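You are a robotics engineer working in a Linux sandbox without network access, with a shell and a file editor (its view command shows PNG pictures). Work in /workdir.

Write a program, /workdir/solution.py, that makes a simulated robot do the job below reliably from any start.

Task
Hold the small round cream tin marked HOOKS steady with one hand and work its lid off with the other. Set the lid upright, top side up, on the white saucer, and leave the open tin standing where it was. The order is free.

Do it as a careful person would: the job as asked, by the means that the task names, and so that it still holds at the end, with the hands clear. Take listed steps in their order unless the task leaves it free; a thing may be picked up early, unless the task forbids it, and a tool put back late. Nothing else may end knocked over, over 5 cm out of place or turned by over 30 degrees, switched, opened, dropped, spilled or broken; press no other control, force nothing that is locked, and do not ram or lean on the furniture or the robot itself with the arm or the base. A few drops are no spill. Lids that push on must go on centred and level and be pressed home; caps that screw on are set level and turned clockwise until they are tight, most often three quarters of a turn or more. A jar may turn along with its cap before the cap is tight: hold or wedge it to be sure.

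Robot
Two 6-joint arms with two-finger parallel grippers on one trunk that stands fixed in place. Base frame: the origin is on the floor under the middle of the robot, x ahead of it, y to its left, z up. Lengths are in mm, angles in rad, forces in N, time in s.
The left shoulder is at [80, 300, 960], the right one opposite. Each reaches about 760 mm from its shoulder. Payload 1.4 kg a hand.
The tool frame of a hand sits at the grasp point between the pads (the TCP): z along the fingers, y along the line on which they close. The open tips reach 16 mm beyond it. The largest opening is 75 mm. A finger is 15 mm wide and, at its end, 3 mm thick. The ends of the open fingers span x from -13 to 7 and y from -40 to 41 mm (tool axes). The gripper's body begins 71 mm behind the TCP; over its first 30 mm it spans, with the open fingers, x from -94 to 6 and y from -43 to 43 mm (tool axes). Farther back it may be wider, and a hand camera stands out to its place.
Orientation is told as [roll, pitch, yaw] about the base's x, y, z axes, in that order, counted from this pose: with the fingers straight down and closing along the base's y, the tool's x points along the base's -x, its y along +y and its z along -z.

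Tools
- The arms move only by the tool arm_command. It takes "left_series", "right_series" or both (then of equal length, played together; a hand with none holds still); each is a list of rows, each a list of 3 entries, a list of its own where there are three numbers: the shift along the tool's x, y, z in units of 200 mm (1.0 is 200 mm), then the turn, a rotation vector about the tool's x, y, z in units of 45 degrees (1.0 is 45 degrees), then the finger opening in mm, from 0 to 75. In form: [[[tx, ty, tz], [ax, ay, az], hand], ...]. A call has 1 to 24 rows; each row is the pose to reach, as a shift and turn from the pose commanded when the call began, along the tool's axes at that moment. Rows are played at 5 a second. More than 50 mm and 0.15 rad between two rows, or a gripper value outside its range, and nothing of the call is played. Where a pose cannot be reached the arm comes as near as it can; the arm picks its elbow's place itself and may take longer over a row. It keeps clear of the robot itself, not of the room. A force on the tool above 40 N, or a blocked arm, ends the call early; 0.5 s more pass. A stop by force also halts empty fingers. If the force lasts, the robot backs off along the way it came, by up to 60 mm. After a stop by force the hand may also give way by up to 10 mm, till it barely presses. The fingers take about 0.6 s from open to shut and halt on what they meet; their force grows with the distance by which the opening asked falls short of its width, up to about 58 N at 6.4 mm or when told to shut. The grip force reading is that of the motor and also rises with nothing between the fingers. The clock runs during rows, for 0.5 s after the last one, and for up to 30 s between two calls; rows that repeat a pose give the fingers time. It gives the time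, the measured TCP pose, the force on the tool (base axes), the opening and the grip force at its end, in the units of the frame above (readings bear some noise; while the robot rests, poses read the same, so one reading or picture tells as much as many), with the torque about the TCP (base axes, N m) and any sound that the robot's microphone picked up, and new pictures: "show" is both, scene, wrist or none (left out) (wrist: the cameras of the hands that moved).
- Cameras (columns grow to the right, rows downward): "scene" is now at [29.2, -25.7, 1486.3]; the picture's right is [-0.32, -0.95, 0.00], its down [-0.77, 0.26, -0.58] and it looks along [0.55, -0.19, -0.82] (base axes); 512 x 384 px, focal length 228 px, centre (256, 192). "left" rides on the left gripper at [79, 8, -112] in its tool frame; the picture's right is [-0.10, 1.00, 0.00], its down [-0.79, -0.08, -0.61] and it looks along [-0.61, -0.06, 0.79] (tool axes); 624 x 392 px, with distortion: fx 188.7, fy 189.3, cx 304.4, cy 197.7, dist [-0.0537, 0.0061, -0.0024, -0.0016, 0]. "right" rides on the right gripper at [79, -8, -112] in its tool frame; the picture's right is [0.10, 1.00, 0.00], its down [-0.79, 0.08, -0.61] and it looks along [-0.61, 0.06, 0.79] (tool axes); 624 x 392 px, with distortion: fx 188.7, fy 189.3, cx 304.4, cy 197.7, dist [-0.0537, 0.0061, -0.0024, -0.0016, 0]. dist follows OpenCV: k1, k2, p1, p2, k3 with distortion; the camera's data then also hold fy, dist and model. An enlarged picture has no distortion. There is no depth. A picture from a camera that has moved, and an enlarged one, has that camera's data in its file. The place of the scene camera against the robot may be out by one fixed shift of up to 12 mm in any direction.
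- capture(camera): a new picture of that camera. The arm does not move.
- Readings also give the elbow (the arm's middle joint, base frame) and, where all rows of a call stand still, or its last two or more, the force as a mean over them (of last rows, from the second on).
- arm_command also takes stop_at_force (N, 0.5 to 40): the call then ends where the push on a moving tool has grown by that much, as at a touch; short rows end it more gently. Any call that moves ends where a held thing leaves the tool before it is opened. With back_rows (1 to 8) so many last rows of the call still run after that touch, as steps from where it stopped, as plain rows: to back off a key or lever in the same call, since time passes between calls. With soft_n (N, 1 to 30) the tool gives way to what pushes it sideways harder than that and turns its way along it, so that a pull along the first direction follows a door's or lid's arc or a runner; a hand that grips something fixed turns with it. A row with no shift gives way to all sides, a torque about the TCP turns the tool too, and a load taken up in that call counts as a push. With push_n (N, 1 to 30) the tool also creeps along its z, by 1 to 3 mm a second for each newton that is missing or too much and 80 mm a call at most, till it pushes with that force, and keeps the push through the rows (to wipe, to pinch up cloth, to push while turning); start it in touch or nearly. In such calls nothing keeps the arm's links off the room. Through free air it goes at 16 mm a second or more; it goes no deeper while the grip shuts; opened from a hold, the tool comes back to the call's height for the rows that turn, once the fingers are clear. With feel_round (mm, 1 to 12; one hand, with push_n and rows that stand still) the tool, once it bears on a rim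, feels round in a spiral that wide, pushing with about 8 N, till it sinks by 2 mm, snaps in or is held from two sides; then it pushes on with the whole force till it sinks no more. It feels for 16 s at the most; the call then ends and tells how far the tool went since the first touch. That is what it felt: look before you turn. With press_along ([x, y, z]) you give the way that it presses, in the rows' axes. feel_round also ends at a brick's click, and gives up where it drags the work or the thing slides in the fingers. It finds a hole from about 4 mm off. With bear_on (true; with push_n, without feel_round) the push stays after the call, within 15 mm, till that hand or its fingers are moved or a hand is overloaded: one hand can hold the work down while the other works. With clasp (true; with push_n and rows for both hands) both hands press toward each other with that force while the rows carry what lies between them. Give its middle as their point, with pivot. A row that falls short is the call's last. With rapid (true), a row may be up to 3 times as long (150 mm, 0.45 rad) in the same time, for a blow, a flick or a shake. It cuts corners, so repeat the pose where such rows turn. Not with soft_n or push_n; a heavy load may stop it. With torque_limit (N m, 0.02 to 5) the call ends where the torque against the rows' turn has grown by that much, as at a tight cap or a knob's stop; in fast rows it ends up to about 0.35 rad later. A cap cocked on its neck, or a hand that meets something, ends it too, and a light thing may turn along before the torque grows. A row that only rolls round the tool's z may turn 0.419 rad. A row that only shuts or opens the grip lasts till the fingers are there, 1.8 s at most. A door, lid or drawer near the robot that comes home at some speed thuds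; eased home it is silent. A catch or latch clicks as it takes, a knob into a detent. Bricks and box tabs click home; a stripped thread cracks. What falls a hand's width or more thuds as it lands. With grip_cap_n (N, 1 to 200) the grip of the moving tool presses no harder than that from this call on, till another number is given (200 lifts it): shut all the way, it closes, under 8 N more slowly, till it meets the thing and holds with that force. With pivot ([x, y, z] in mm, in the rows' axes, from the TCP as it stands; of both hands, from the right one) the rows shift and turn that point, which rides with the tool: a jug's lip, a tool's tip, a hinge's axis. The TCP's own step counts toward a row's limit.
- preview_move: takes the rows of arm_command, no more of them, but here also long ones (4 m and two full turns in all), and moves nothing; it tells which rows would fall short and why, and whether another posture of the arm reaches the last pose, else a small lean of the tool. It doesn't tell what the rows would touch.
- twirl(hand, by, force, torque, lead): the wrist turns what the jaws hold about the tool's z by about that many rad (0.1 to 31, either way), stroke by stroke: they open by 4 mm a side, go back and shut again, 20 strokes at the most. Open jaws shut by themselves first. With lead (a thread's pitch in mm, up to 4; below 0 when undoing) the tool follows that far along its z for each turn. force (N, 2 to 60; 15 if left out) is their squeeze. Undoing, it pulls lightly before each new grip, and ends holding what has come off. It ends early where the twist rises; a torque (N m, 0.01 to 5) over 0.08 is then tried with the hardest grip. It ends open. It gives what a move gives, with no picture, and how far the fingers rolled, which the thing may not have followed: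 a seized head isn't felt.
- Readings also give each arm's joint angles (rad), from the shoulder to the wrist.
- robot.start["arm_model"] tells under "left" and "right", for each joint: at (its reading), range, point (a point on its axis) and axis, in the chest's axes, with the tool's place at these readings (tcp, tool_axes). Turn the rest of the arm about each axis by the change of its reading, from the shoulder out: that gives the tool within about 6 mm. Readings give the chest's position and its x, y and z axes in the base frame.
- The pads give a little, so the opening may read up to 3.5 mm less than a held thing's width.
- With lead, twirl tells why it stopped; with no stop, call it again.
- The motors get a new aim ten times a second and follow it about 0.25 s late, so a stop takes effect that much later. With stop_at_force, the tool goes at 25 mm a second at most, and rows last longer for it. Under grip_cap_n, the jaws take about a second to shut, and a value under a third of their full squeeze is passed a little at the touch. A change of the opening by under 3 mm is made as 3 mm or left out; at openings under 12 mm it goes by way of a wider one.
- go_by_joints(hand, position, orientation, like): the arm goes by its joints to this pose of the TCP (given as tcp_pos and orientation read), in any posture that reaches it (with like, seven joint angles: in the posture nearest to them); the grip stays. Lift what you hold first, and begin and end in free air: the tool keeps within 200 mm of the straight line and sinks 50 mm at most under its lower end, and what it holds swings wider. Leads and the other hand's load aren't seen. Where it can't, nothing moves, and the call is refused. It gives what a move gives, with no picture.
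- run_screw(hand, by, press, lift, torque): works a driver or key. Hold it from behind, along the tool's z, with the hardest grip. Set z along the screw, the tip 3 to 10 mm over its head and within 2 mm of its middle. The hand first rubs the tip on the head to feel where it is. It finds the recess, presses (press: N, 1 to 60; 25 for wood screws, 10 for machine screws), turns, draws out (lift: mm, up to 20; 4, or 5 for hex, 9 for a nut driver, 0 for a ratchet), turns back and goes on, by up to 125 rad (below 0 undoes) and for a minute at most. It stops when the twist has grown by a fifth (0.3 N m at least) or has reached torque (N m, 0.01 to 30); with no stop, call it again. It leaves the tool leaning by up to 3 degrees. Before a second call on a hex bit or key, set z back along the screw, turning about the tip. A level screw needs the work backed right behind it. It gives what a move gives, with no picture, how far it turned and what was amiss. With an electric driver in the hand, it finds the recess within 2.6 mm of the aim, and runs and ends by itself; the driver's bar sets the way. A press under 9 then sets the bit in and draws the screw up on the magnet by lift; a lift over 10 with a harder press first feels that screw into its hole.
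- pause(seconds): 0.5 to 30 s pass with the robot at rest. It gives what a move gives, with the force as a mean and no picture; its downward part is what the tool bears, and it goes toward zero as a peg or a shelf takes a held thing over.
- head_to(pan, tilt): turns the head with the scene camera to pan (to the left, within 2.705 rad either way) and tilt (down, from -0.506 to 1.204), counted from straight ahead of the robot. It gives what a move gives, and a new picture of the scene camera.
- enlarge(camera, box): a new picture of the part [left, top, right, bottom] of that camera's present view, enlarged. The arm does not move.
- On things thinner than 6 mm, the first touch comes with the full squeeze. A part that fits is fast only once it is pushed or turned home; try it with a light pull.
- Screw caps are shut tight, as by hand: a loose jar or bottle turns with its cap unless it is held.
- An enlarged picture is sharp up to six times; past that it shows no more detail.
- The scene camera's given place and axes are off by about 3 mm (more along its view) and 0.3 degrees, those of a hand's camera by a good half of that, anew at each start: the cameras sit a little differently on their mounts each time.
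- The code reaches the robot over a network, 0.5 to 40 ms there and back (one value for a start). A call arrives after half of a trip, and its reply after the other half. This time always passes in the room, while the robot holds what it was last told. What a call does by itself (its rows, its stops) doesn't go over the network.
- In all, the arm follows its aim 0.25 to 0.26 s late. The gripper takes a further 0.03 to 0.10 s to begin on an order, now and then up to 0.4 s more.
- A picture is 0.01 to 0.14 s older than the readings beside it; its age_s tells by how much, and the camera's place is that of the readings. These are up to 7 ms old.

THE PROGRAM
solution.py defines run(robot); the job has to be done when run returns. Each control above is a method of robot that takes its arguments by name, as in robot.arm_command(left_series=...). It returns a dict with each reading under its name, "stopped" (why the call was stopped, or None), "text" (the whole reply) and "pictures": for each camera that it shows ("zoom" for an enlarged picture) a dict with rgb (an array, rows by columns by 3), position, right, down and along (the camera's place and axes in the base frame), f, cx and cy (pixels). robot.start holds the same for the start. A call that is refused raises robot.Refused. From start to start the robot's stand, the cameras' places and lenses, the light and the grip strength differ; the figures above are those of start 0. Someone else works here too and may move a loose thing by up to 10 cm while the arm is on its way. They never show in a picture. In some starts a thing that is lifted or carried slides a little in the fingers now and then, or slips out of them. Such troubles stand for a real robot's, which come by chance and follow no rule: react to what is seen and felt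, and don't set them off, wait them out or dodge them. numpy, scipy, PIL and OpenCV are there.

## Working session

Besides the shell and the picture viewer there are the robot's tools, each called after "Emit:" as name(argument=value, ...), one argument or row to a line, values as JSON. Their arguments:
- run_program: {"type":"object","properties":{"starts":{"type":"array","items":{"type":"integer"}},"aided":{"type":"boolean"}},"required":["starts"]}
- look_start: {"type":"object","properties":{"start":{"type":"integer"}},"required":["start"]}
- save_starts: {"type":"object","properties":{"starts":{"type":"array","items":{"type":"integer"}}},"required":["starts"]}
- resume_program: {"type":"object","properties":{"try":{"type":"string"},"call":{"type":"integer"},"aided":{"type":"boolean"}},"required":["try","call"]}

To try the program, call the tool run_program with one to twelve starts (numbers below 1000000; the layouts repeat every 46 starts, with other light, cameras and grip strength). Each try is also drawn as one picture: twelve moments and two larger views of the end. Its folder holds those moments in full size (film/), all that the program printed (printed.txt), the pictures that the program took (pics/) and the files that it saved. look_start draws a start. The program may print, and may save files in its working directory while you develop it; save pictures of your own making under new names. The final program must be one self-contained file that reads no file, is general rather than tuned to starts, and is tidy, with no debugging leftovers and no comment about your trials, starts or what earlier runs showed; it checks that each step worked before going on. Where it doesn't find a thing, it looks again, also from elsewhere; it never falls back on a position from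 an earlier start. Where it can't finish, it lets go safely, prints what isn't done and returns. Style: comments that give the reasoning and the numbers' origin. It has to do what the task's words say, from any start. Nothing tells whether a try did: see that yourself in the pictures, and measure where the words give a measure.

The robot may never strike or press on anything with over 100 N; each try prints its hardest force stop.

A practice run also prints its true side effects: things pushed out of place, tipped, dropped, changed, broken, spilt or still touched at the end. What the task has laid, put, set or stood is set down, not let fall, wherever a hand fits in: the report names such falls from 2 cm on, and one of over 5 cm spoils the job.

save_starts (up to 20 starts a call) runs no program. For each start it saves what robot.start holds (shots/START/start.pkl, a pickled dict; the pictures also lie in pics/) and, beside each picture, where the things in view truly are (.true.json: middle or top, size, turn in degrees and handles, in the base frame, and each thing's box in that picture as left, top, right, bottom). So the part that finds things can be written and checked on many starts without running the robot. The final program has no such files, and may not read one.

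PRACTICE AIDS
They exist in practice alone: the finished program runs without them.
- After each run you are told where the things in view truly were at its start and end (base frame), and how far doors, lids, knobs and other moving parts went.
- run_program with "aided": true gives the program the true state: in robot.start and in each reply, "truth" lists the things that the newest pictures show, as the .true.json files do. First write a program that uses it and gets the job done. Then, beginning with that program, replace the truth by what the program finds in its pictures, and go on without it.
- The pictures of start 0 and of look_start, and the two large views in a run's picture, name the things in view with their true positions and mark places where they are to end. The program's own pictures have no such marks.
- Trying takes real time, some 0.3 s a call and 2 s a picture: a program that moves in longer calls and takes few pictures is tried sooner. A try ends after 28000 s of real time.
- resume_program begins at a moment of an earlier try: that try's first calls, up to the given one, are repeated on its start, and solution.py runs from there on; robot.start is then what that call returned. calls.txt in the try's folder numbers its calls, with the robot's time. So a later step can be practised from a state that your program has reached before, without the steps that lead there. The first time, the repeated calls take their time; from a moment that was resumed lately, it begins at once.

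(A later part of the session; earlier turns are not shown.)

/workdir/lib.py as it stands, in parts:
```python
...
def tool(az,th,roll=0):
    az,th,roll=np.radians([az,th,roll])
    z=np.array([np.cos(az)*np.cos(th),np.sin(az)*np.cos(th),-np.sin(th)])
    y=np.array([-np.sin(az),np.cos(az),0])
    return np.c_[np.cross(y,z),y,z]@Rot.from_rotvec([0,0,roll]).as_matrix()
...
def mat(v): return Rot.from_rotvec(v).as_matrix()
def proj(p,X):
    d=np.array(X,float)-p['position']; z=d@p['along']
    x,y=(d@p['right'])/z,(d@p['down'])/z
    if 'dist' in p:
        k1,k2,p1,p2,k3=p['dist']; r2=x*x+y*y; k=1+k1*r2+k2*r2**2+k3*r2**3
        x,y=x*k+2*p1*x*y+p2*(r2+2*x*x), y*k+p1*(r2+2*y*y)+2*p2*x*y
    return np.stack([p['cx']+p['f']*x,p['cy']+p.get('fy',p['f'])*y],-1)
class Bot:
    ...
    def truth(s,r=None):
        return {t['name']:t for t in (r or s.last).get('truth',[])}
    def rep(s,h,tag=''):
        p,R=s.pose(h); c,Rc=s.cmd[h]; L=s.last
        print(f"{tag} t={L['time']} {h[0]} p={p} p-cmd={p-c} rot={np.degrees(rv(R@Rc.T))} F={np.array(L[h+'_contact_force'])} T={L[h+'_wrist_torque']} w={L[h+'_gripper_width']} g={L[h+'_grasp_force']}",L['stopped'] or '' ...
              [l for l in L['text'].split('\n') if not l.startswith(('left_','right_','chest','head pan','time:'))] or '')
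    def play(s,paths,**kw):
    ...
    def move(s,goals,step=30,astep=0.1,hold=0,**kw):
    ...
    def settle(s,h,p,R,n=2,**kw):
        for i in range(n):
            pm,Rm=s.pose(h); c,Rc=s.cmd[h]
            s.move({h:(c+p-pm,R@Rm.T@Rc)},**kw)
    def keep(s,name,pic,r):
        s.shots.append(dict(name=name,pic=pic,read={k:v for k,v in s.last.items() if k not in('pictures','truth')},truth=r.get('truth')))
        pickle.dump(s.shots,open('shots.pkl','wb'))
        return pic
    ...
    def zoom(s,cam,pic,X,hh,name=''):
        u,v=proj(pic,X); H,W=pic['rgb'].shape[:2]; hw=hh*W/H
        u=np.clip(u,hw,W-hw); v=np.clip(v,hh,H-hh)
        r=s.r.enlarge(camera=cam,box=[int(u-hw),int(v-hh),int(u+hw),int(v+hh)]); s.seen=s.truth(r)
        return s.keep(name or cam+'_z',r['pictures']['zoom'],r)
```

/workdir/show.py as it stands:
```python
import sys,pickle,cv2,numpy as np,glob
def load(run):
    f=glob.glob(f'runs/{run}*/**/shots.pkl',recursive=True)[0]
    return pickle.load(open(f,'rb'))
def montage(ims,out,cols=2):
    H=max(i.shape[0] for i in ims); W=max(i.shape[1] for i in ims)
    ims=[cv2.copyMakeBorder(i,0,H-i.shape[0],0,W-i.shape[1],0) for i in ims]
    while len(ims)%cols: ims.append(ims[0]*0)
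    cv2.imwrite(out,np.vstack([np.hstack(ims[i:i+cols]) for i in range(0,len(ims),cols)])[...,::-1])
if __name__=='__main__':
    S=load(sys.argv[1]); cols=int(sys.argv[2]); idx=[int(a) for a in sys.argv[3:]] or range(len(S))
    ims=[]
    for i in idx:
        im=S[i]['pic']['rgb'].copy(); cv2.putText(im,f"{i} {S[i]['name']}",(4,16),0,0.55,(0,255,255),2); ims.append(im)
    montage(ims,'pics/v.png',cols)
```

View /workdir/pics/v.png

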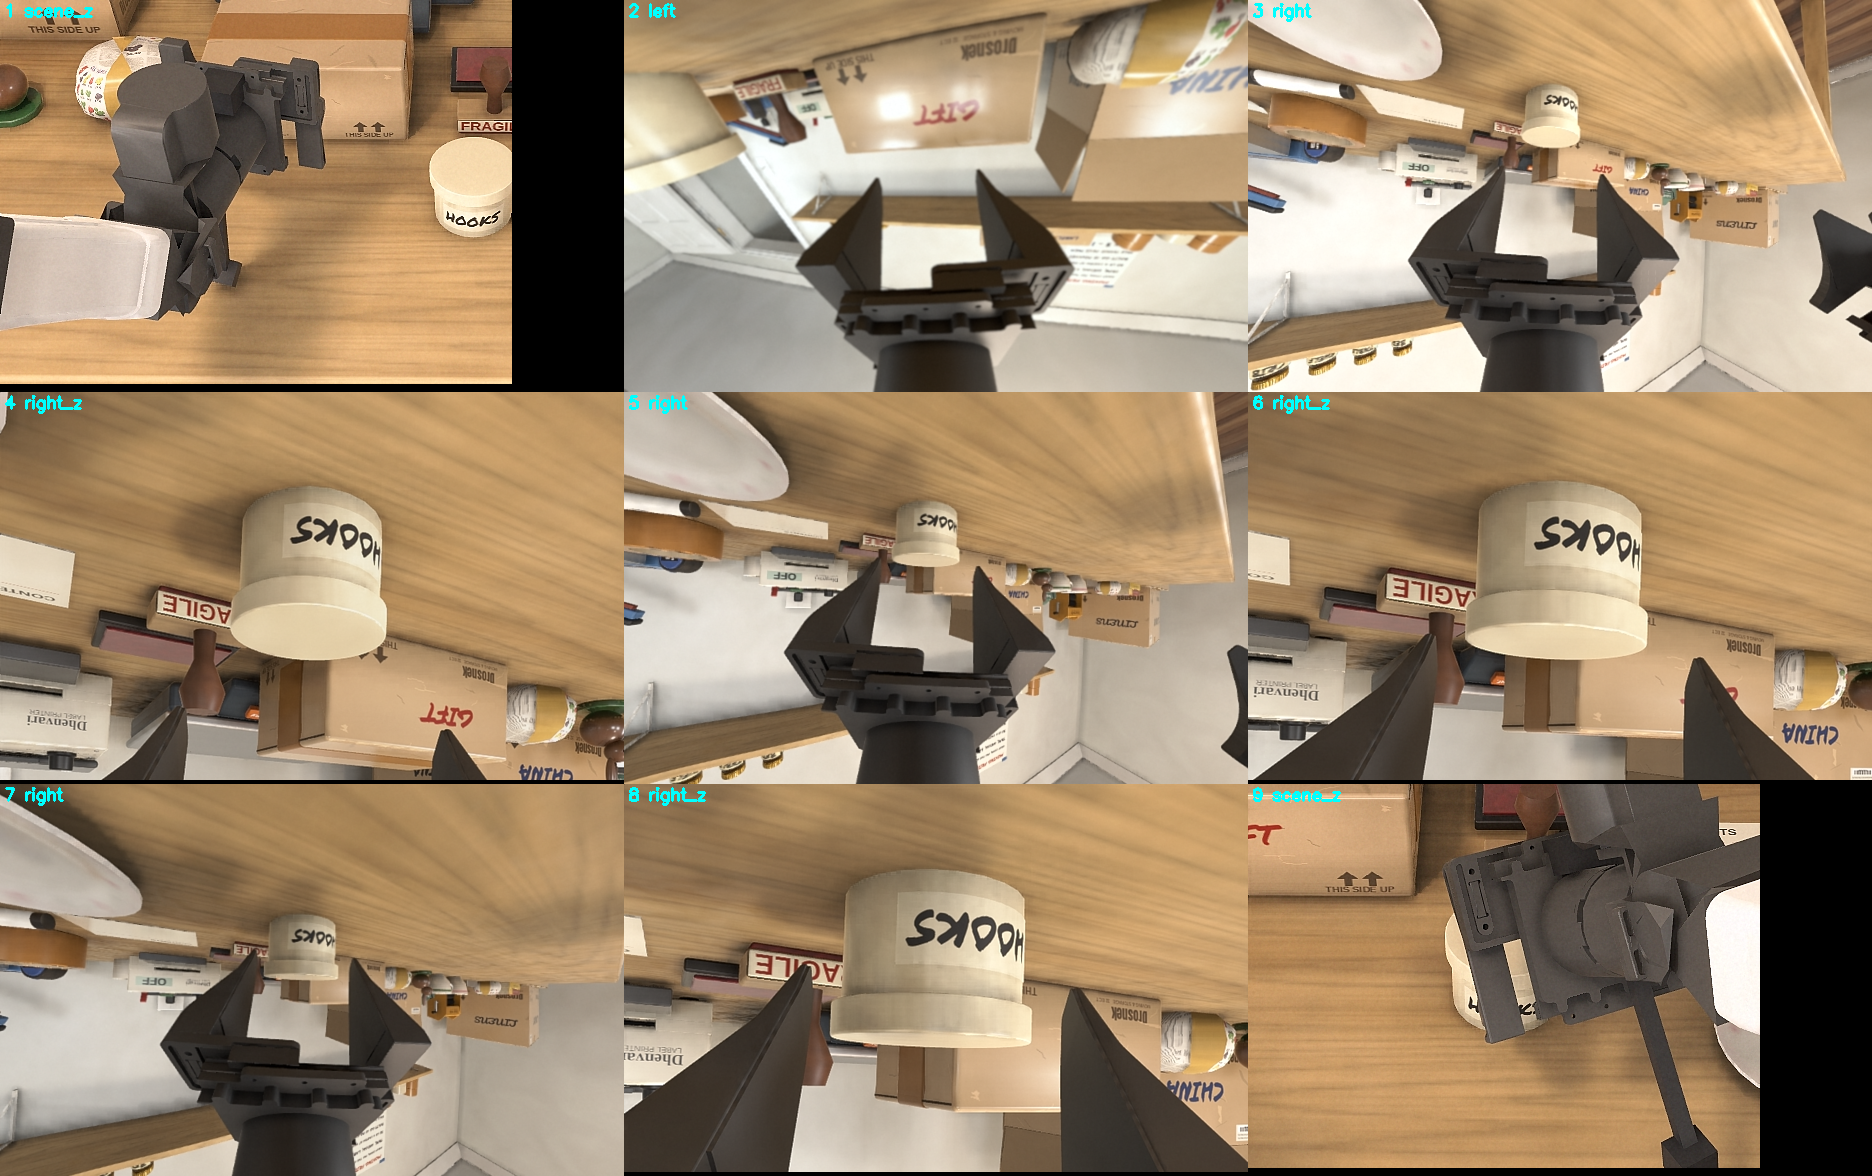

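```bash
cd /workdir; cat > vis.py <<'E'
from scipy.optimize import least_squares
from scipy.ndimage import map_coordinates, gaussian_filter1d
UP=np.array([0.,0,1])
TIN=((35.5,0,42),(39,42,55)); BODY=((35.5,0,51),); LID=((39,0,13),)
def unit(v): return v/np.linalg.norm(v,axis=-1,keepdims=True)
def outline(shape,foot,axis,eye,n=24):
    """3-D points on the visible edges and their tangents; foot may be (...,3)."""
    foot=np.asarray(foot,float)[...,None,:]
    d=eye-foot; h=d@axis; e1=d-h[...,None]*axis; dist=np.linalg.norm(e1,axis=-1); e1=e1/dist[...,None]; e2=np.cross(axis,e1)
    P=[];T=[];K=[]
    def add(r,z,phi,kind,side=False):
        c,s=np.cos(phi)[...,None],np.sin(phi)[...,None]
        p=foot+r*(c*e1+s*e2)+np.asarray(z)[...,None]*axis
        P.append(p); T.append(np.broadcast_to(axis,p.shape) if side else c*e2-s*e1); K.extend([kind]*p.shape[-2])
    t=(np.arange(n)+.5)/n*2-1
    for i,(r,z0,z1) in enumerate(shape):
        lim=np.arccos(np.minimum(r/dist,.99))
        add(r,z0,lim*t*.95,10*i)
        top=z1+0*h
        if i+1<len(shape):
            top=z1-np.maximum(h-z1,0)/dist*np.sqrt(shape[i+1][0]**2-r*r)
        else:
            add(r,z1,lim*t*.95,10*i+2); add(r,z1,np.pi+(np.pi-lim)*t*.95,10*i+3)
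        m=max(3,int(n*(z1-z0)/70))
        for sg in (-1,1): add(r,z0+(top-z0)*(np.arange(m)+1)/(m+1),sg*lim+np.zeros(m),10*i+1,True)
    return np.concatenate(P,-2),np.concatenate(T,-2),np.array(K)
def edges2d(pic,shape,foot,axis,n=24):
    P,T,K=outline(shape,foot,axis,pic['position'],n)
    uv=proj(pic,P); t=unit(proj(pic,P+.1*T)-uv)
    return uv,np.stack([-t[...,1],t[...,0]],-1),K
def colours(pic,sigma):
    L=np.log(cv2.GaussianBlur(pic['rgb'].astype(np.float32),(0,0),sigma)+12)
    return np.dstack([L.mean(2),4*(L[...,0]-L[...,1]),2*(L[...,1]-L[...,2])])
def sample(im,uv):
    m=(uv-.5).astype(np.float32).reshape(-1,uv.shape[-2],2)
    return cv2.remap(im,m[...,0],m[...,1],cv2.INTER_LINEAR,borderMode=cv2.BORDER_REPLICATE).reshape(uv.shape[:-1]+im.shape[2:])
def edge_maps(pic,sigma):
    C=colours(pic,sigma); gx=cv2.Sobel(C,-1,1,0)/8*sigma; gy=cv2.Sobel(C,-1,0,1)/8*sigma
    a,b,c=(gx*gx).sum(2),(gx*gy).sum(2),(gy*gy).sum(2)
    ang=np.arange(12)*np.pi/12
    M=np.stack([np.sqrt(np.maximum(a*np.cos(t)**2+2*b*np.cos(t)*np.sin(t)+c*np.sin(t)**2,0)) for t in ang])
    e=np.maximum(M-1.5*np.roll(M,6,0),0)
    return (e/(e+.03)).astype(np.float32)
def score(M,uv,nrm):
    k=np.round(np.arctan2(nrm[...,1],nrm[...,0])/np.pi*12).astype(int)%12
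    u=np.floor(uv).astype(int); ok=(u[...,0]>=0)&(u[...,0]<M.shape[2])&(u[...,1]>=0)&(u[...,1]<M.shape[1])
    return (M[k,np.clip(u[...,1],0,M.shape[1]-1),np.clip(u[...,0],0,M.shape[2]-1)]*ok).mean(-1)
def coarse(pic,shape,foot,axis,reach,depths=(0,)):
    """slide the outline across the picture"""
    eye=pic['position']; ray=unit(foot-eye); px=((foot-eye)@pic['along'])/pic['f']
    sig=max(1.,1.0/px); M=edge_maps(pic,sig); best=(-1,)
    g=np.arange(-reach,reach+.1,1.3); du,dv=[a.ravel() for a in np.meshgrid(g,g)]
    for dd in depths:
        f=foot+dd*ray; uv,nrm,K=edges2d(pic,shape,f,axis,14); s=((f-eye)@pic['along'])/pic['f']
        sc=score(M,uv+np.c_[du,dv][:,None]/s,nrm); i=sc.argmax()
        if sc[i]>best[0]: best=(sc[i],f+du[i]*pic['right']+dv[i]*pic['down'])
    return best
def refine(pic,shape,foot,axis,tilt_sd=.1,dbg=None):
    eye=pic['position']; px=((foot-eye)@pic['along'])/pic['f']
    C=colours(pic,max(.8,.3/px)); b1=unit(np.cross(axis,pic['along'])); b2=np.cross(axis,b1); a0=axis; mid=shape[-1][2]/2
    def pose(x):
        a=unit(a0+x[3]*b1+x[4]*b2); return foot+mid*a0+x[:3]-mid*a,a
    x=np.zeros(5)
    for w in (4,3,2,1.3,1):
        W=max(w/px,2.); s=np.linspace(-1.5*W,1.5*W,41); ds=s[1]-s[0]
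        uv,nrm,K=edges2d(pic,shape,*pose(x)); tan=nrm[:,::-1]*[1,-1]
        prof=sum(sample(C,uv[:,None]+s[:,None]*nrm[:,None]+o*max(.5,.5/px)*tan[:,None]) for o in (-2,-1,0,1,2))/5
        g=np.linalg.norm(np.gradient(prof,axis=1),axis=2)/ds
        peak=(g[:,1:-1]>=g[:,2:])&(g[:,1:-1]>=g[:,:-2])
        val=np.sqrt(g[:,1:-1])*peak*np.exp(-.5*(s[1:-1]/W*1.3)**2); i=val.argmax(1)+1; r=np.arange(len(uv))
        l,m,n=g[r,i-1],g[r,i],g[r,i+1]; off=s[i]+ds*.5*(l-n)/np.minimum(l-2*m+n,-1e-9)
        hit=uv+off[:,None]*nrm; st=m*max(.8,.3/px); wt=st/(st+.012)*(val.max(1)>0)
        H,Wd=C.shape[:2]; wt*=(uv[:,0]>2)&(uv[:,0]<Wd-2)&(uv[:,1]>2)&(uv[:,1]<H-2)
        dark=prof[...,0].min(1)<np.median(prof[:,20,0])-.75; wt*=~dark
        sd=max(.25*w,.4*px)
        def res(x):
            e=((edges2d(pic,shape,*pose(x))[0]-hit)*nrm).sum(1)*px
            return np.r_[wt*np.sign(e)*np.sqrt(np.log1p((e/sd)**2)),x[3:]/tilt_sd]
        x=least_squares(res,x,x_scale=[1,1,1,.02,.02],max_nfev=15).x
    e=((edges2d(pic,shape,*pose(x))[0]-hit)*nrm).sum(1)*px
    good=(np.abs(e)<max(.5,.8*px))&(wt>.4)
    if dbg is not None: dbg.update(hit=hit,good=good,e=e,K=K,wt=wt,nrm=nrm)
    return (*pose(x),good.mean())
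def fit(pic,shape,foot,axis,reach=25,depths=(-15,-7,0,7,15),**kw):
    sc,f=coarse(pic,shape,foot,axis,reach,depths)
    return refine(pic,shape,f,axis,**kw)
E
cat > t1.py <<'E'
from show import *
exec(open('lib.py').read()); exec(open('vis.py').read())
import time
def draw(pic,shape,f,a,dbg):
    im=pic['rgb'].copy()
    for h,g in zip(dbg['hit'],dbg['good']): cv2.circle(im,tuple(np.int32((h-.5)*16)),20,(0,200,0) if g else (255,0,0),-1,cv2.LINE_AA,4)
    return im
if __name__=='__main__':
  S=load('006'); ims=[]
  for i in (4,6,8):
    pic=S[i]['pic']; dbg={}; t=time.time()
    f,a,q=fit(pic,TIN,np.array([670.,0,860]),UP,dbg=dbg)
    print(f,np.degrees(a[:2]),q,time.time()-t,[(k,round(np.median(dbg['e'][dbg['K']==k]),2)) for k in np.unique(dbg['K']).tolist()])
    ims.append(draw(pic,TIN,f,a,dbg))
  montage(ims,'pics/v.png',3)
E
python3 t1.py
```

```text
[673.1  -1.6 851.8] [0.4 2.7] 0.9015151515151515 0.25804901123046875 [(0, np.float64(0.06)), (1, np.float64(-0.03)), (10, np.float64(-0.02)), (11, np.float64(0.06)), (12, np.float64(0.01)), (13, np.float64(0.03))]
[673.8  -0.8 853.6] [0.3 2.6] 0.9166666666666666 0.16460132598876953 [(0, np.float64(0.06)), (1, np.float64(0.02)), (10, np.float64(0.02)), (11, np.float64(-0.03)), (12, np.float64(-0.07)), (13, np.float64(0.03))]
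[674.5  -0.7 854.2] [0.2 2.7] 0.9015151515151515 0.1491100788116455 [(0, np.float64(0.05)), (1, np.float64(0.0)), (10, np.float64(0.06)), (11, np.float64(-0.14)), (12, np.float64(-0.12)), (13, np.float64(0.02))]
```

View /workdir/pics/v.png

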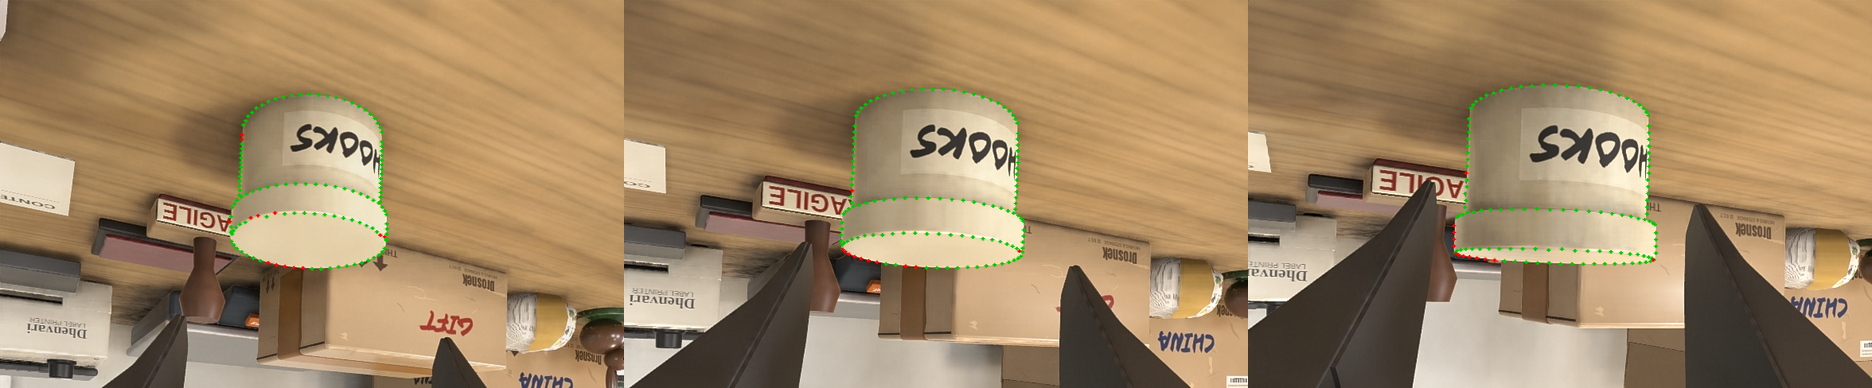

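```bash
cd /workdir; cat > lib2.py <<'E'
def level(a):
    k=np.cross(UP,a); return mat(k)
def measure(b,h,shape,f,a,name='',reach=20):
    w=b.r.capture(camera=h)['pictures'][h]
    mid=f+a*shape[-1][2]/2
    hh=np.clip(w['f']*62/((mid-w['position'])@w['along']),33,120)
    z=b.zoom(h,w,mid,hh,name)
    f,a,q=fit(z,shape,f,a,reach=reach)
    p,R=b.pose(h)
    print('  fit',h,f,np.degrees(a[:2]),round(q,2))
    return f,a
TIPC=np.array([-5.,0,16])
def gpose(f,a,az,th,s,hgt):
    L=level(a); R=L@tool(az,th); u=L@np.array([np.cos(np.radians(az)),np.sin(np.radians(az)),0])
    return f+a*hgt-s*u-R@TIPC,R
def goto(b,h,p,R,n=2,g=None,**kw):
    pm,Rm=b.pose(h); c,Rc=b.cmd[h]
    b.move({h:(p,R) if g is None else (p,R,g)},**kw); b.settle(h,p,R,n)
def where(b,h,f,a):
    p,R=b.pose(h); t=p+R@TIPC; u=unit(R[:,2]-a*(R[:,2]@a)); v=np.cross(a,u)
    print(f'  {h} tip: s={(f-t)@u:.1f} side={(f-t)@v:.1f} h={(t-f)@a:.1f} th={-np.degrees(np.arcsin(R[:,2]@a)):.1f} roll={np.degrees(np.arcsin(R[:,1]@a)):.1f}')
def tr(b,*names):
    b.r.capture(camera='scene')
    T=b.truth(b.r.capture(camera='right')); T.update(b.truth(b.r.capture(camera='left'))); T.update(b.truth(b.r.capture(camera='scene')))
    print('  TRUE',[(n,T[n]['centre'],T[n]['yaw'],T[n]['tilt']) for n in ('tin','tin lid') if n in T])
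E
cat > exp.py <<'E'
def run(robot):
    b=Bot(robot)
    r=b.last=robot.head_to(pan=0,tilt=0.8); sc=b.keep('scene',r['pictures']['scene'],r)
    T=b.truth(); f=np.array(T['tin']['centre'])*[1,1,0]+[0,0,860]; a=UP
    b.zoom('scene',sc,[600,0,860],90)
    b.move({'right':([397,-300,1000],None),'left':([397,300,1000],None)})
    az,th=26,40
    b.move({'right':gpose(f,a,az,th,90,110)})
    for s,hg in ((70,75),(40,50),(15,46)):
        goto(b,'right',*gpose(f,a,az,th,s,hg),step=10); b.rep('right')
        f,a=measure(b,'right',TIN,f,a); where(b,'right',f,a)
    b.move({'right':(None,None,0)},hold=4); b.rep('right','grip')
    f,a=measure(b,'right',TIN,f,a); where(b,'right',f,a); tr(b)
    p,R=b.cmd['right']
    b.move({'right':(p+[0,0,15],None)},step=4); b.rep('right','lift')
    f,a=measure(b,'right',TIN,f+[0,0,15],a); where(b,'right',f,a); tr(b)
    for i in range(3):
        b.last=robot.pause(seconds=10); b.rep('right')
        f,a=measure(b,'right',TIN,f,a); where(b,'right',f,a)
    tr(b)
E
cat lib.py vis.py lib2.py exp.py > solution.py
```

```text
(no output)
```

Emit:
run_program(
  starts=[0],
  aided=true,
)

```text
start 0: the program ran to its end; ended at 51 s after 46 calls; force stops 0; side effects: tin/cap is still touched; picture: runs/007_start0/film.png
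truly, at the start (base frame, mm): tin middle [670.0, 0.0, 886.0], turned -90.0 degrees; pink-rimmed saucer middle [630.0, -200.0, 868.0], turned -90.0 degrees; marker pen middle [780.0, -310.0, 869.0], turned -82.0 degrees; tin lid middle [670.0, 0.0, 908.0], turned -90.0 degrees; contents card middle [805.0, -170.0, 860.0], turned -90.0 degrees; wrapped bundle middle [830.0, 350.0, 888.0], turned -80.0 degrees; rabbit figurine middle [809.0, 471.0, 910.0], turned 160.0 degrees
truly, at the end (base frame, mm): tin middle [666.0, 0.0, 890.0], turned -90.0 degrees; tin lid middle [666.0, 0.0, 912.0], turned -90.0 degrees; rubber stamp middle [790.0, -20.0, 898.0], turned -90.0 degrees; pink-rimmed saucer middle [630.0, -200.0, 868.0], turned -90.0 degrees; contents card middle [805.0, -170.0, 860.0], turned -90.0 degrees; ink pad middle [875.0, -30.0, 866.0], turned -90.0 degrees; small parcel middle [832.0, 160.0, 905.0], turned -90.0 degrees; marker pen middle [780.0, -310.0, 869.0], turned -82.0 degrees; packing tape roll middle [890.0, -320.0, 884.0], turned -90.0 degrees; wrapped bundle middle [830.0, 350.0, 888.0], turned -80.0 degrees; label dial middle [1072.0, -98.0, 955.0], turned to 0.0 degrees (shut 0.0, open 180.0)
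truly, parts that move: parcel scale tare key slides from 0 (shut) to 3 (open) mm: -0 at the start, -0 to -0 on the way, -0 at the end; label dial turns from 0 (shut) to 180 (open) degrees: 0 at the start, 0 to 0 on the way, 0 at the end; label printer print key slides from 0 (shut) to 3 (open) mm: -0 at the start, -0 to -0 on the way, -0 at the end
 t=8.3 r p=[594.4 -36.9 942.2] p-cmd=[-1.2 -2.4  2.1] rot=[ 0.2  0.3 -0.1] F=[2.2 0.5 0.8] T=[-0.03, 0.11, 0.02] w=75.0 g=0.0  ["right joints allow a turn about the tool's z of: [2.094, -2.094]"]
  fit right [673.9   0.1 853.1] [0.2 2.6] 0.9
  right tip: s=74.1 side=-0.9 h=81.0 th=38.3 roll=2.2
 t=11.6 r p=[624.8 -22.  910.1] p-cmd=[ 1.3 -1.9  5.5] rot=[ 0.4 -0.5 -0.2] F=[-6.1 -4.5 -0.6] T=[0.03, -0.02, -0.05] w=75.0 g=0.0  ["right joints allow a turn about the tool's z of: [2.094, -1.92]"]
  fit right [673.1   1.2 854.5] [0.3 2.6] 0.87
  right tip: s=39.5 side=1.9 h=47.7 th=40.2 roll=-0.3
 t=14.6 r p=[646.1 -10.3 905.6] p-cmd=[ 1.8 -2.7  8.6] rot=[ 0.1 -0.8 -0.1] F=[3.3 1.6 2.2] T=[-0.07, 0.07, 0.02] w=75.0 g=0.0  ["right joints allow a turn about the tool's z of: [2.094, -2.094]"]
  fit right [673.5   1.5 855.5] [0.2 2.7] 0.84
  right tip: s=15.5 side=0.6 h=42.9 th=40.3 roll=0.0
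grip t=16.6 r p=[647.1  -9.5 904.8] p-cmd=[ 2.8 -1.9  7.8] rot=[ 0.3 -1.  -0.2] F=[-0.7 -1.1  1. ] T=[-0.05, 0.02, 0.04] w=69.8 g=57.9  ["right joints allow a turn about the tool's z of: [2.094, -2.094]"]
  fit right [674.7   1.8 855.4] [0.2 2.6] 0.79
  right tip: s=15.4 side=0.1 h=42.3 th=40.2 roll=0.0
  TRUE [('tin', [671.0, 1.0, 886.0], -90.0, 0), ('tin lid', [671.0, 1.0, 908.0], -90.0, 0)]
lift t=18.3 r p=[642.2 -12.2 909.8] p-cmd=[-2.1 -4.6 -2.2] rot=[-0.5  0.7 -0.2] F=[-9.  -4.5 -1.9] T=[-0.04, -0.04, 0.03] w=69.8 g=57.8  ["right joints allow a turn about the tool's z of: [2.094, -2.094]"]
  fit right [668.4  -0.8 859.5] [1.6 3.2] 0.79
  right tip: s=15.7 side=0.7 h=42.3 th=40.4 roll=-0.0
  TRUE [('tin', [666.0, -2.0, 889.0], -90.0, 2), ('tin lid', [666.0, -2.0, 912.0], -90.0, 2)]
 t=29.2 r p=[642.3 -11.5 910.2] p-cmd=[-2.  -3.9 -1.8] rot=[-0.5  0.6 -0.2] F=[-6.8 -3.4 -1. ] T=[0.01, 0.0, 0.01] w=69.8 g=57.7  
  fit right [668.5  -0.3 859.7] [1.6 3.2] 0.79
  right tip: s=15.5 side=0.5 h=42.5 th=40.3 roll=-0.0
 t=40.1 r p=[642.3 -11.1 910.3] p-cmd=[-2.  -3.5 -1.7] rot=[-0.4  0.6 -0.1] F=[-4.8 -2.  -2. ] T=[-0.03, -0.04, 0.0] w=69.8 g=57.2  
  fit right [668.3   0.1 860.2] [1.6 3.2] 0.77
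  right tip: s=15.3 side=0.5 h=42.2 th=40.3 roll=0.1
 t=51.0 r p=[642.4 -10.6 910.1] p-cmd=[-1.9 -3.  -1.9] rot=[-0.4  0.5 -0.1] F=[-4.6 -2.2 -0.9] T=[-0.05, -0.04, -0.01] w=69.8 g=57.1  
  fit right [668.2   0.4 860.1] [1.7 3.2] 0.78
  right tip: s=15.1 side=0.4 h=42.1 th=40.1 roll=0.1
  TRUE [('tin', [666.0, 0.0, 890.0], -90.0, 2), ('tin lid', [666.0, 0.0, 912.0], -90.0, 2)]
```

```bash
cd /workdir; cat >> lib2.py <<'E'
def shake(b,h,amp=(10,8,6,4,2),d=(0,0,1)):
    p,R=b.cmd[h]; d=np.array(d,float)
    b.play({h:[(p+d*k*(-1)**i,R,b.grip[h]) for i,k in enumerate(amp) for _ in range(2)]+[(p,R,b.grip[h])]})
E
cat > exp.py <<'E'
def run(robot):
    b=Bot(robot)
    r=b.last=robot.head_to(pan=0,tilt=0.8); sc=b.keep('scene',r['pictures']['scene'],r)
    T=b.truth(); f=np.array(T['tin']['centre'])*[1,1,0]+[0,0,860]; a=UP
    b.move({'right':([397,-300,1000],None),'left':([397,300,1000],None)})
    az,th=26,37
    b.move({'right':gpose(f,a,az,th,90,110)})
    for s,hg in ((70,75),(45,30)):
        goto(b,'right',*gpose(f,a,az,th,s,hg),step=10); b.rep('right')
        f,a=measure(b,'right',TIN,f,a); where(b,'right',f,a)
    for s in (18,21,24,27,29):
        goto(b,'right',*gpose(f,a,az,th,s,20),step=10,n=3); b.rep('right')
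        f,a=measure(b,'right',TIN,f,a); where(b,'right',f,a)
        b.move({'right':(None,None,0)},hold=4); b.rep('right','grip')
        b.last=robot.pause(seconds=3);  print(b.last['right_gripper_width'])
        f,a=measure(b,'right',TIN,f,a,'grip',reach=30); where(b,'right',f,a)
        b.move({'right':(None,None,75)},hold=2)
E
cat lib.py vis.py lib2.py exp.py > solution.py
python3 - <<'E'
from show import *
from lib import *
S=load('007'); p=S[1]['pic']
cv2.imwrite('pics/v.png',cv2.resize(p['rgb'][...,::-1],None,fx=2,fy=2))
im=p['rgb'].copy()
for x in (440,460,480,500,520):
    for y in range(-300,301,10):
        u=proj(p,[x,y,860]); cv2.circle(im,tuple(np.int32(u)),0,(0,0,255),-1)
cv2.imwrite('pics/v.png',cv2.resize(im[...,::-1],None,fx=2,fy=2))
E
```

```text
(no output)
```

Emit:
run_program(
  starts=[0],
  aided=true,
)

```text
start 0: the program ran to its end; ended at 68 s after 68 calls; force stops 0; side effects: none; picture: runs/008_start0/film.png
truly, at the start (base frame, mm): tin middle [670.0, 0.0, 886.0], turned -90.0 degrees; pink-rimmed saucer middle [630.0, -200.0, 868.0], turned -90.0 degrees; marker pen middle [780.0, -310.0, 869.0], turned -82.0 degrees; tin lid middle [670.0, 0.0, 908.0], turned -90.0 degrees; contents card middle [805.0, -170.0, 860.0], turned -90.0 degrees; wrapped bundle middle [830.0, 350.0, 888.0], turned -80.0 degrees; rabbit figurine middle [809.0, 471.0, 910.0], turned 160.0 degrees
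truly, at the end (base frame, mm): tin middle [718.0, 26.0, 886.0], turned -89.0 degrees; tin lid middle [718.0, 26.0, 908.0], turned -89.0 degrees; rubber stamp middle [790.0, -20.0, 898.0], turned -90.0 degrees; pink-rimmed saucer middle [630.0, -200.0, 868.0], turned -90.0 degrees; ink pad middle [875.0, -30.0, 866.0], turned -90.0 degrees; contents card middle [805.0, -170.0, 860.0], turned -90.0 degrees; small parcel middle [832.0, 160.0, 905.0], turned -90.0 degrees; marker pen middle [780.0, -310.0, 869.0], turned -82.0 degrees; packing tape roll middle [890.0, -320.0, 884.0], turned -90.0 degrees; wrapped bundle middle [830.0, 350.0, 888.0], turned -80.0 degrees; label dial middle [1072.0, -98.0, 955.0], turned to 0.0 degrees (shut 0.0, open 180.0); label printer print key middle [1060.0, -175.0, 951.0], slid to -0.0 (shut 0.0, open 3.0); label printer switch middle [1050.0, -220.0, 959.0], turned to -0.0 degrees (shut 0.0, open 50.0)
truly, parts that move: parcel scale tare key slides from 0 (shut) to 3 (open) mm: -0 at the start, -0 to -0 on the way, -0 at the end; label dial turns from 0 (shut) to 180 (open) degrees: 0 at the start, 0 to 0 on the way, 0 at the end; label printer print key slides from 0 (shut) to 3 (open) mm: -0 at the start, -0 to -0 on the way, -0 at the end; label printer switch turns from 0 (shut) to 50 (open) degrees: -0 at the start, -0 to -0 on the way, -0 at the end
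  fit right [690.4  11.5 855.1] [0.5 2.8] 0.73
  right tip: s=21.0 side=0.0 h=18.5 th=37.1 roll=-0.1
grip t=28.3 r p=[657.4  -3.3 877.8] p-cmd=[ 1.5 -0.7  5.2] rot=[ 0.3 -0.5  0. ] F=[1.7 1.1 1.1] T=[-0.01, 0.03, 0.03] w=0.0 g=43.9  ["right joints allow a turn about the tool's z of: [2.094, -1.92]"]
0.0
  fit right [706.2  19.1 855. ] [0.5 2.9] 0.76
  right tip: s=38.7 side=-0.5 h=15.2 th=37.3 roll=-0.1
 t=36.8 r p=[669.9   2.6 877.1] p-cmd=[-0.5 -1.2 -0.9] rot=[0.1 0.1 0.2] F=[-3.7 -2.8 -2.1] T=[0.05, -0.09, -0.02] w=75.0 g=0.1  ["right joints allow a turn about the tool's z of: [2.094, -1.92]"]
  fit right [708.1  18.7 855.9] [0.9 3.1] 0.77
  right tip: s=26.4 side=-1.6 h=14.0 th=37.0 roll=0.1
grip t=39.2 r p=[670.2   3.1 877.3] p-cmd=[-0.2 -0.7 -0.7] rot=[ 0.2 -0.   0.2] F=[-0.4 -1.5 -0.4] T=[0.02, -0.01, -0.01] w=0.0 g=44.8  ["right joints allow a turn about the tool's z of: [2.094, -1.92]"]
0.0
  fit right [717.7  25.3 855.8] [0.6 2.8] 0.73
  right tip: s=37.3 side=-0.2 h=14.3 th=37.3 roll=-0.0
 t=48.1 r p=[673.7   4.5 884.6] p-cmd=[-27.1 -13.4 -23.8] rot=[-1.   1.3  0.2] F=[-1.8 -0.9 -0.5] T=[-0.05, -0.02, -0.01] w=74.2 g=0.0  ['right hand out of reach, approached as far as the arm can: row 1 (row 1: the arm is stretched; short by 11.0 mm and 0.017 rad)', "right joints allow a turn about the tool's z of: [2.094, -1.92]"]
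  fit right [713.9  23.  851.1] [1.1 2.6] 0.78
  right tip: s=29.6 side=0.2 h=26.4 th=36.4 roll=-0.4
grip t=50.4 r p=[672.9   4.5 874.2] p-cmd=[-27.9 -13.4 -34.2] rot=[-1.4  1.9  0.3] F=[ 4.7  2.2 -1.1] T=[-0.05, 0.08, 0.0] w=0.0 g=44.6  ["right joints allow a turn about the tool's z of: [2.094, -1.92]"]
0.0
  fit right [721.7  28.  856.1] [0.3 2.8] 0.8
  right tip: s=38.9 side=0.3 h=10.8 th=37.7 roll=0.1
 t=60.0 r p=[672.2   4.7 884.6] p-cmd=[-55.3 -27.9 -32.4] rot=[-1.4  2.1  0.8] F=[-4.  -2.8  3.8] T=[0.12, -0.05, 0.02] w=75.0 g=0.0  ['right hand out of reach, approached as far as the arm can: row 1 (row 1: the arm is stretched; short by 23.0 mm and 0.052 rad)', "right joints allow a turn about the tool's z of: [2.094, -1.92]"]
  fit right [723.3  30.1 865.2] [-0.7  1.8] 0.8
  right tip: s=41.5 side=1.3 h=13.1 th=38.6 roll=-0.5
grip t=62.2 r p=[670.3   5.4 873. ] p-cmd=[-57.2 -27.2 -44. ] rot=[-1.9  2.9  0.8] F=[2.5 1.1 2.7] T=[0.05, 0.03, 0.07] w=0.0 g=40.2  ["right joints allow a turn about the tool's z of: [2.094, -1.92]"]
0.0
  fit right [722.2  28.3 854.8] [0.3 2.8] 0.72
  right tip: s=41.5 side=-1.6 h=10.8 th=38.2 roll=-0.2
```

View /workdir/pics/v.png

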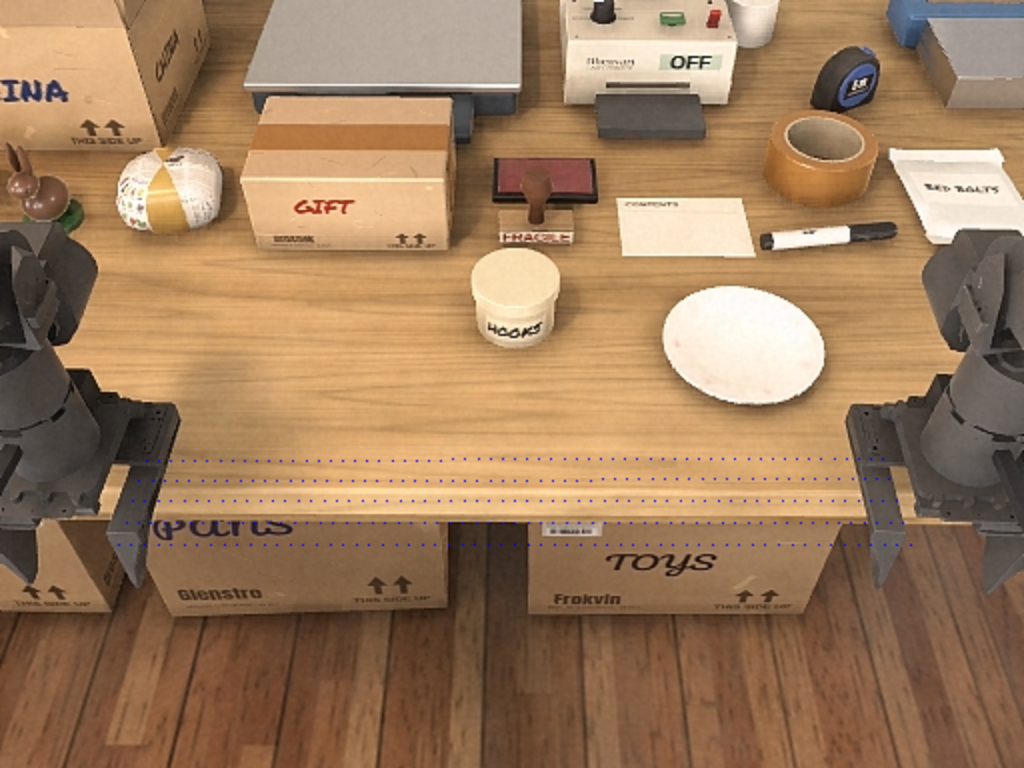

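```bash
cd /workdir; sed -i "s/if not l.startswith(('left_','right_','chest','head pan','time:'))/if not l.startswith(('left_','right_','chest','head pan','time:','left joints','right joints','stopped in'))/" lib.py; head -16 runs/008_start0/printed.txt | cut -c1-150; grep -c . runs/008_start0/calls.txt
```

```text
 t=8.3 r p=[594.5 -37.4 941.7] p-cmd=[-0.7 -1.8  4.5] rot=[ 0.7 -0.1 -0.2] F=[-3.  -2.3  1.1] T=[0.03, 0.03, 0.0] w=75.0 g=0.0  ["right joints allow a
  fit right [674.5   0.2 852.8] [0.2 2.6] 0.89
  right tip: s=74.5 side=-0.3 h=81.7 th=35.2 roll=2.3
 t=11.8 r p=[620.6 -23.9 890.4] p-cmd=[ 0.1 -1.9  4.5] rot=[ 0.6 -0.2  0.1] F=[-11.1  -6.5  -0.9] T=[0.06, -0.09, 0.09] w=75.0 g=0.0  ["right joints a
  fit right [673.9   2.1 855.2] [-2.   1.6] 0.7
  right tip: s=43.1 side=1.2 h=30.0 th=39.4 roll=-0.1
 t=15.4 r p=[643.2 -11.5 879.8] p-cmd=[-0.  -1.9  2.5] rot=[ 0.2 -0.1  0.1] F=[-5.3 -3.9 -0.1] T=[0.02, 0.0, 0.04] w=75.0 g=0.0  ["right joints allow 
  fit right [674.5   2.5 854.6] [1.2 3.3] 0.82
  right tip: s=19.3 side=-0.1 h=19.1 th=33.3 roll=0.2
grip t=17.6 r p=[643.  -11.5 879.7] p-cmd=[-0.2 -1.9  2.4] rot=[ 0.1 -0.2 -0.1] F=[-1.6 -0.7  0.3] T=[-0.03, 0.02, 0.02] w=0.0 g=44.3  ["right joints 
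0.0
  fit right [690.2  11.3 854.8] [0.4 2.9] 0.67
  right tip: s=37.0 side=0.8 h=18.5 th=34.2 roll=0.0
 t=26.1 r p=[657.6  -3.4 880.3] p-cmd=[ 1.7 -0.8  7.7] rot=[ 0.4 -0.7  0. ] F=[-6.5 -2.7 -0.5] T=[0.02, -0.04, 0.04] w=75.0 g=0.0  ["right joints allo
  fit right [690.4  11.5 855.1] [0.5 2.8] 0.73
  right tip: s=21.0 side=0.0 h=18.5 th=37.1 roll=-0.1
68
```

```bash
cd /workdir; cat > geo.py <<'E'
import numpy as np, kin
from lib import tool
from scipy.spatial import cKDTree
def hand(w,side):
    P=[]
    zs=[16,1,-19,-33,-42,-55,-60,-71]; xs=[-5,-20,-41,-55,-65,-76,-85,-85]
    for z in np.arange(-71,16.1,2.9):
        x0=np.interp(-z,-np.array(zs),xs); t=np.interp(-z,[-16,15,52,71],[3,8,24,24])
        for x in np.linspace(x0,6,max(3,int((6-x0)/3))):
            for y in (w/2,w/2+t/2,w/2+t):
                P+= [(x,y,z),(x,-y,z)]
    for x in np.arange(-94,7,5):
        for y in np.arange(-60,61,5):
            for z in (-71,-80,-90,-101):
                if abs(y)<46 or z>-85: P.append((x,y,z))
    for z in np.arange(-260,-100,6):
        for t in np.arange(0,6.28,.2): P.append((-44+(30 if z>-160 else 45)*np.cos(t),(30 if z>-160 else 45)*np.sin(t),z))
    cy=8 if side=='left' else -8
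    for x in np.arange(-20,80,4):
        for dy in (-5,5):
            for dz in (-5,5): P.append((x,cy+dy,-123+dz))
    for a in (0,12,24):
        for b in (-12,0,12):
            for c in (-12,0,12): P.append(np.array([79,cy,-112])-a*np.array([-.61,0,.79])+b*np.array([.79,0,.61])+[0,c,0])
    return np.array(P,float)
HL,HR=hand(70,'left'),hand(75,'right')
def gp(f,az,th,s,h):
    R=tool(az,th); u=np.array([np.cos(np.radians(az)),np.sin(np.radians(az)),0])
    return f+[0,0,h]-s*u-R@[-5,0,16],R
if __name__=='__main__':
    f=np.zeros(3)
    p,R=gp(f,0,2,2,24); tree=cKDTree(HL@R.T+p)
    print('clearance: rows theta_R, cols separation',list(range(40,181,10)))
    for th in (35,40,45,50,55,60,65,70,80):
        out=[]
        for d in range(40,181,10):
            p,R=gp(f,d,th,12,45); out.append(int(tree.query(HR@R.T+p)[0].min()))
        print(th,out)
    for y in (0,-60,-120,-180):
        f=np.array([525,y,860.])
        print('y',y,'right: az',list(range(10,121,10)))
        for th in (35,45,55,65,75):
            out=[]
            for az in range(10,121,10):
                q,e=kin.ik('right',*gp(f,az,th,12,45)); out.append(f'{q[3]:.1f}/{q[4]:.1f}' if e<1 else '   X   ')
            print('  ',th,' '.join(out))
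        out=[]
        for az in range(20,-71,-10):
            q,e=kin.ik('left',*gp(f,az,2,2,24)); out.append(f'{az}:{q[1]:.1f}/{q[3]:.1f}/{q[4]:.1f}' if e<1 else f'{az}:X')
        print('   left',' '.join(out))
E
python3 geo.py
```

```text
clearance: rows theta_R, cols separation [40, 50, 60, 70, 80, 90, 100, 110, 120, 130, 140, 150, 160, 170, 180]
35 [0, 0, 0, 0, 0, 0, 0, 0, 0, 0, 2, 8, 13, 18, 23]
40 [0, 0, 0, 0, 0, 0, 0, 0, 0, 0, 2, 8, 14, 19, 24]
45 [0, 0, 0, 0, 0, 0, 0, 0, 0, 0, 3, 8, 14, 19, 24]
50 [0, 0, 0, 0, 0, 0, 0, 0, 0, 0, 3, 8, 14, 19, 24]
55 [1, 0, 0, 0, 0, 0, 0, 0, 0, 0, 3, 8, 14, 19, 24]
60 [1, 1, 1, 1, 1, 1, 1, 0, 0, 0, 3, 8, 14, 19, 24]
65 [2, 1, 3, 5, 0, 0, 0, 0, 0, 0, 3, 8, 14, 19, 24]
70 [6, 6, 8, 11, 4, 1, 0, 0, 0, 0, 3, 8, 14, 19, 24]
80 [5, 7, 10, 12, 13, 6, 1, 0, 0, 0, 3, 8, 14, 19, 24]
y 0 right: az [10, 20, 30, 40, 50, 60, 70, 80, 90, 100, 110, 120]
   35 1.8/0.0 1.8/-0.1 1.9/-0.1 1.9/-0.1 1.8/-0.0 1.7/0.1 1.6/0.2 1.4/0.4 1.1/0.8 0.7/1.2    X       X   
   45 1.5/0.3 1.6/0.3 1.6/0.2 1.6/0.2 1.6/0.3 1.5/0.4 1.4/0.5 1.2/0.7 0.9/1.0 0.3/1.5    X       X   
   55 1.2/0.7 1.3/0.6 1.3/0.6 1.3/0.6 1.3/0.6 1.2/0.7 1.1/0.8 0.9/1.0 0.6/1.2    X       X       X   
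   65 0.8/1.0 0.9/1.0 0.9/1.0 0.9/1.0 0.8/1.0 0.8/1.1 0.6/1.2 0.2/1.4    X       X       X       X   
   75    X       X       X       X       X       X       X       X       X       X       X       X   
   left 20:0.9/1.8/-1.0 10:0.8/1.9/-1.1 0:0.8/2.0/-1.2 -10:0.7/2.1/-1.3 -20:0.7/2.2/-1.3 -30:0.7/2.2/-1.3 -40:0.7/2.2/-1.3 -50:0.7/2.2/-1.3 -60:0.8/2.1/-1.2 -70:0.8/2.0/-1.2
y -60 right: az [10, 20, 30, 40, 50, 60, 70, 80, 90, 100, 110, 120]
   35 2.0/-0.1 2.0/-0.1 2.0/-0.1 2.0/-0.1 1.9/-0.0 1.8/0.1 1.7/0.3 1.5/0.5 1.2/0.9 0.7/1.4    X       X   
   45 1.7/0.2 1.8/0.2 1.8/0.2 1.8/0.2 1.7/0.3 1.6/0.4 1.5/0.6 1.3/0.8 1.0/1.0 0.6/1.4    X       X   
   55 1.5/0.6 1.5/0.5 1.5/0.5 1.5/0.5 1.4/0.6 1.4/0.7 1.2/0.8 1.1/1.0 0.9/1.2 0.4/1.5    X       X   
   65 1.1/0.9 1.2/0.9 1.2/0.9 1.2/0.9 1.1/0.9 1.0/1.0 0.9/1.1 0.8/1.2 0.6/1.4    X       X       X   
   75 0.6/1.3 0.6/1.3 0.7/1.3 0.6/1.3 0.6/1.3 0.5/1.4 0.3/1.5    X       X       X       X       X   
   left 20:1.0/1.5/-0.8 10:0.9/1.7/-1.0 0:0.9/1.8/-1.1 -10:0.8/1.9/-1.1 -20:0.8/2.0/-1.2 -30:0.8/2.1/-1.2 -40:0.8/2.1/-1.2 -50:0.8/2.1/-1.2 -60:0.8/2.0/-1.2 -70:0.8/1.9/-1.1
y -120 right: az [10, 20, 30, 40, 50, 60, 70, 80, 90, 100, 110, 120]
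   35 2.1/-0.2 2.1/-0.2 2.1/-0.2 2.1/-0.1 2.0/0.0 1.8/0.2 1.7/0.4 1.5/0.7 1.1/1.1 0.7/1.5    X       X   
   45 1.9/0.2 1.9/0.1 1.9/0.2 1.8/0.2 1.8/0.3 1.7/0.4 1.5/0.6 1.3/0.9 1.1/1.1 0.7/1.5    X       X   
   55 1.6/0.5 1.6/0.5 1.6/0.5 1.6/0.5 1.5/0.6 1.4/0.7 1.3/0.8 1.2/1.0 1.0/1.2 0.6/1.5    X       X   
   65 1.3/0.8 1.3/0.8 1.3/0.8 1.3/0.8 1.3/0.9 1.2/1.0 1.1/1.1 1.0/1.2 0.8/1.3 0.6/1.5    X       X   
   75 1.0/1.1 1.0/1.1 1.0/1.1 0.9/1.2 0.9/1.2 0.9/1.2 0.8/1.3 0.7/1.4 0.6/1.5    X       X       X   
   left 20:1.2/1.1/-0.5 10:1.1/1.3/-0.8 0:1.0/1.5/-0.9 -10:0.9/1.7/-1.0 -20:0.9/1.8/-1.1 -30:0.9/1.9/-1.1 -40:0.9/1.9/-1.1 -50:0.9/1.9/-1.1 -60:0.9/1.8/-1.1 -70:0.9/1.7/-1.0
y -180 right: az [10, 20, 30, 40, 50, 60, 70, 80, 90, 100, 110, 120]
   35 2.2/-0.2 2.2/-0.2 2.2/-0.1 2.1/-0.1 2.0/0.1 1.8/0.3 1.6/0.6 1.4/0.9 1.0/1.3    X       X       X   
   45 2.0/0.1 2.0/0.1 1.9/0.2 1.9/0.3 1.8/0.4 1.7/0.5 1.5/0.8 1.3/1.0 1.0/1.3    X       X       X   
   55 1.7/0.4 1.7/0.4 1.7/0.5 1.7/0.5 1.6/0.6 1.5/0.8 1.3/0.9 1.2/1.1 1.0/1.3    X       X       X   
   65 1.5/0.7 1.5/0.7 1.4/0.8 1.4/0.8 1.3/0.9 1.3/1.0 1.2/1.1 1.1/1.2 0.9/1.3 0.7/1.5    X       X   
   75 1.1/1.1 1.1/1.1 1.1/1.1 1.1/1.1 1.1/1.1 1.0/1.2 1.0/1.3 0.9/1.3 0.8/1.4 0.7/1.5    X       X   
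   left 20:X 10:1.3/0.8/-0.5 0:1.2/1.1/-0.7 -10:1.1/1.4/-0.8 -20:1.0/1.5/-0.9 -30:1.0/1.6/-1.0 -40:1.0/1.6/-1.0 -50:1.0/1.6/-1.0 -60:1.0/1.6/-1.0 -70:1.0/1.5/-0.9
```

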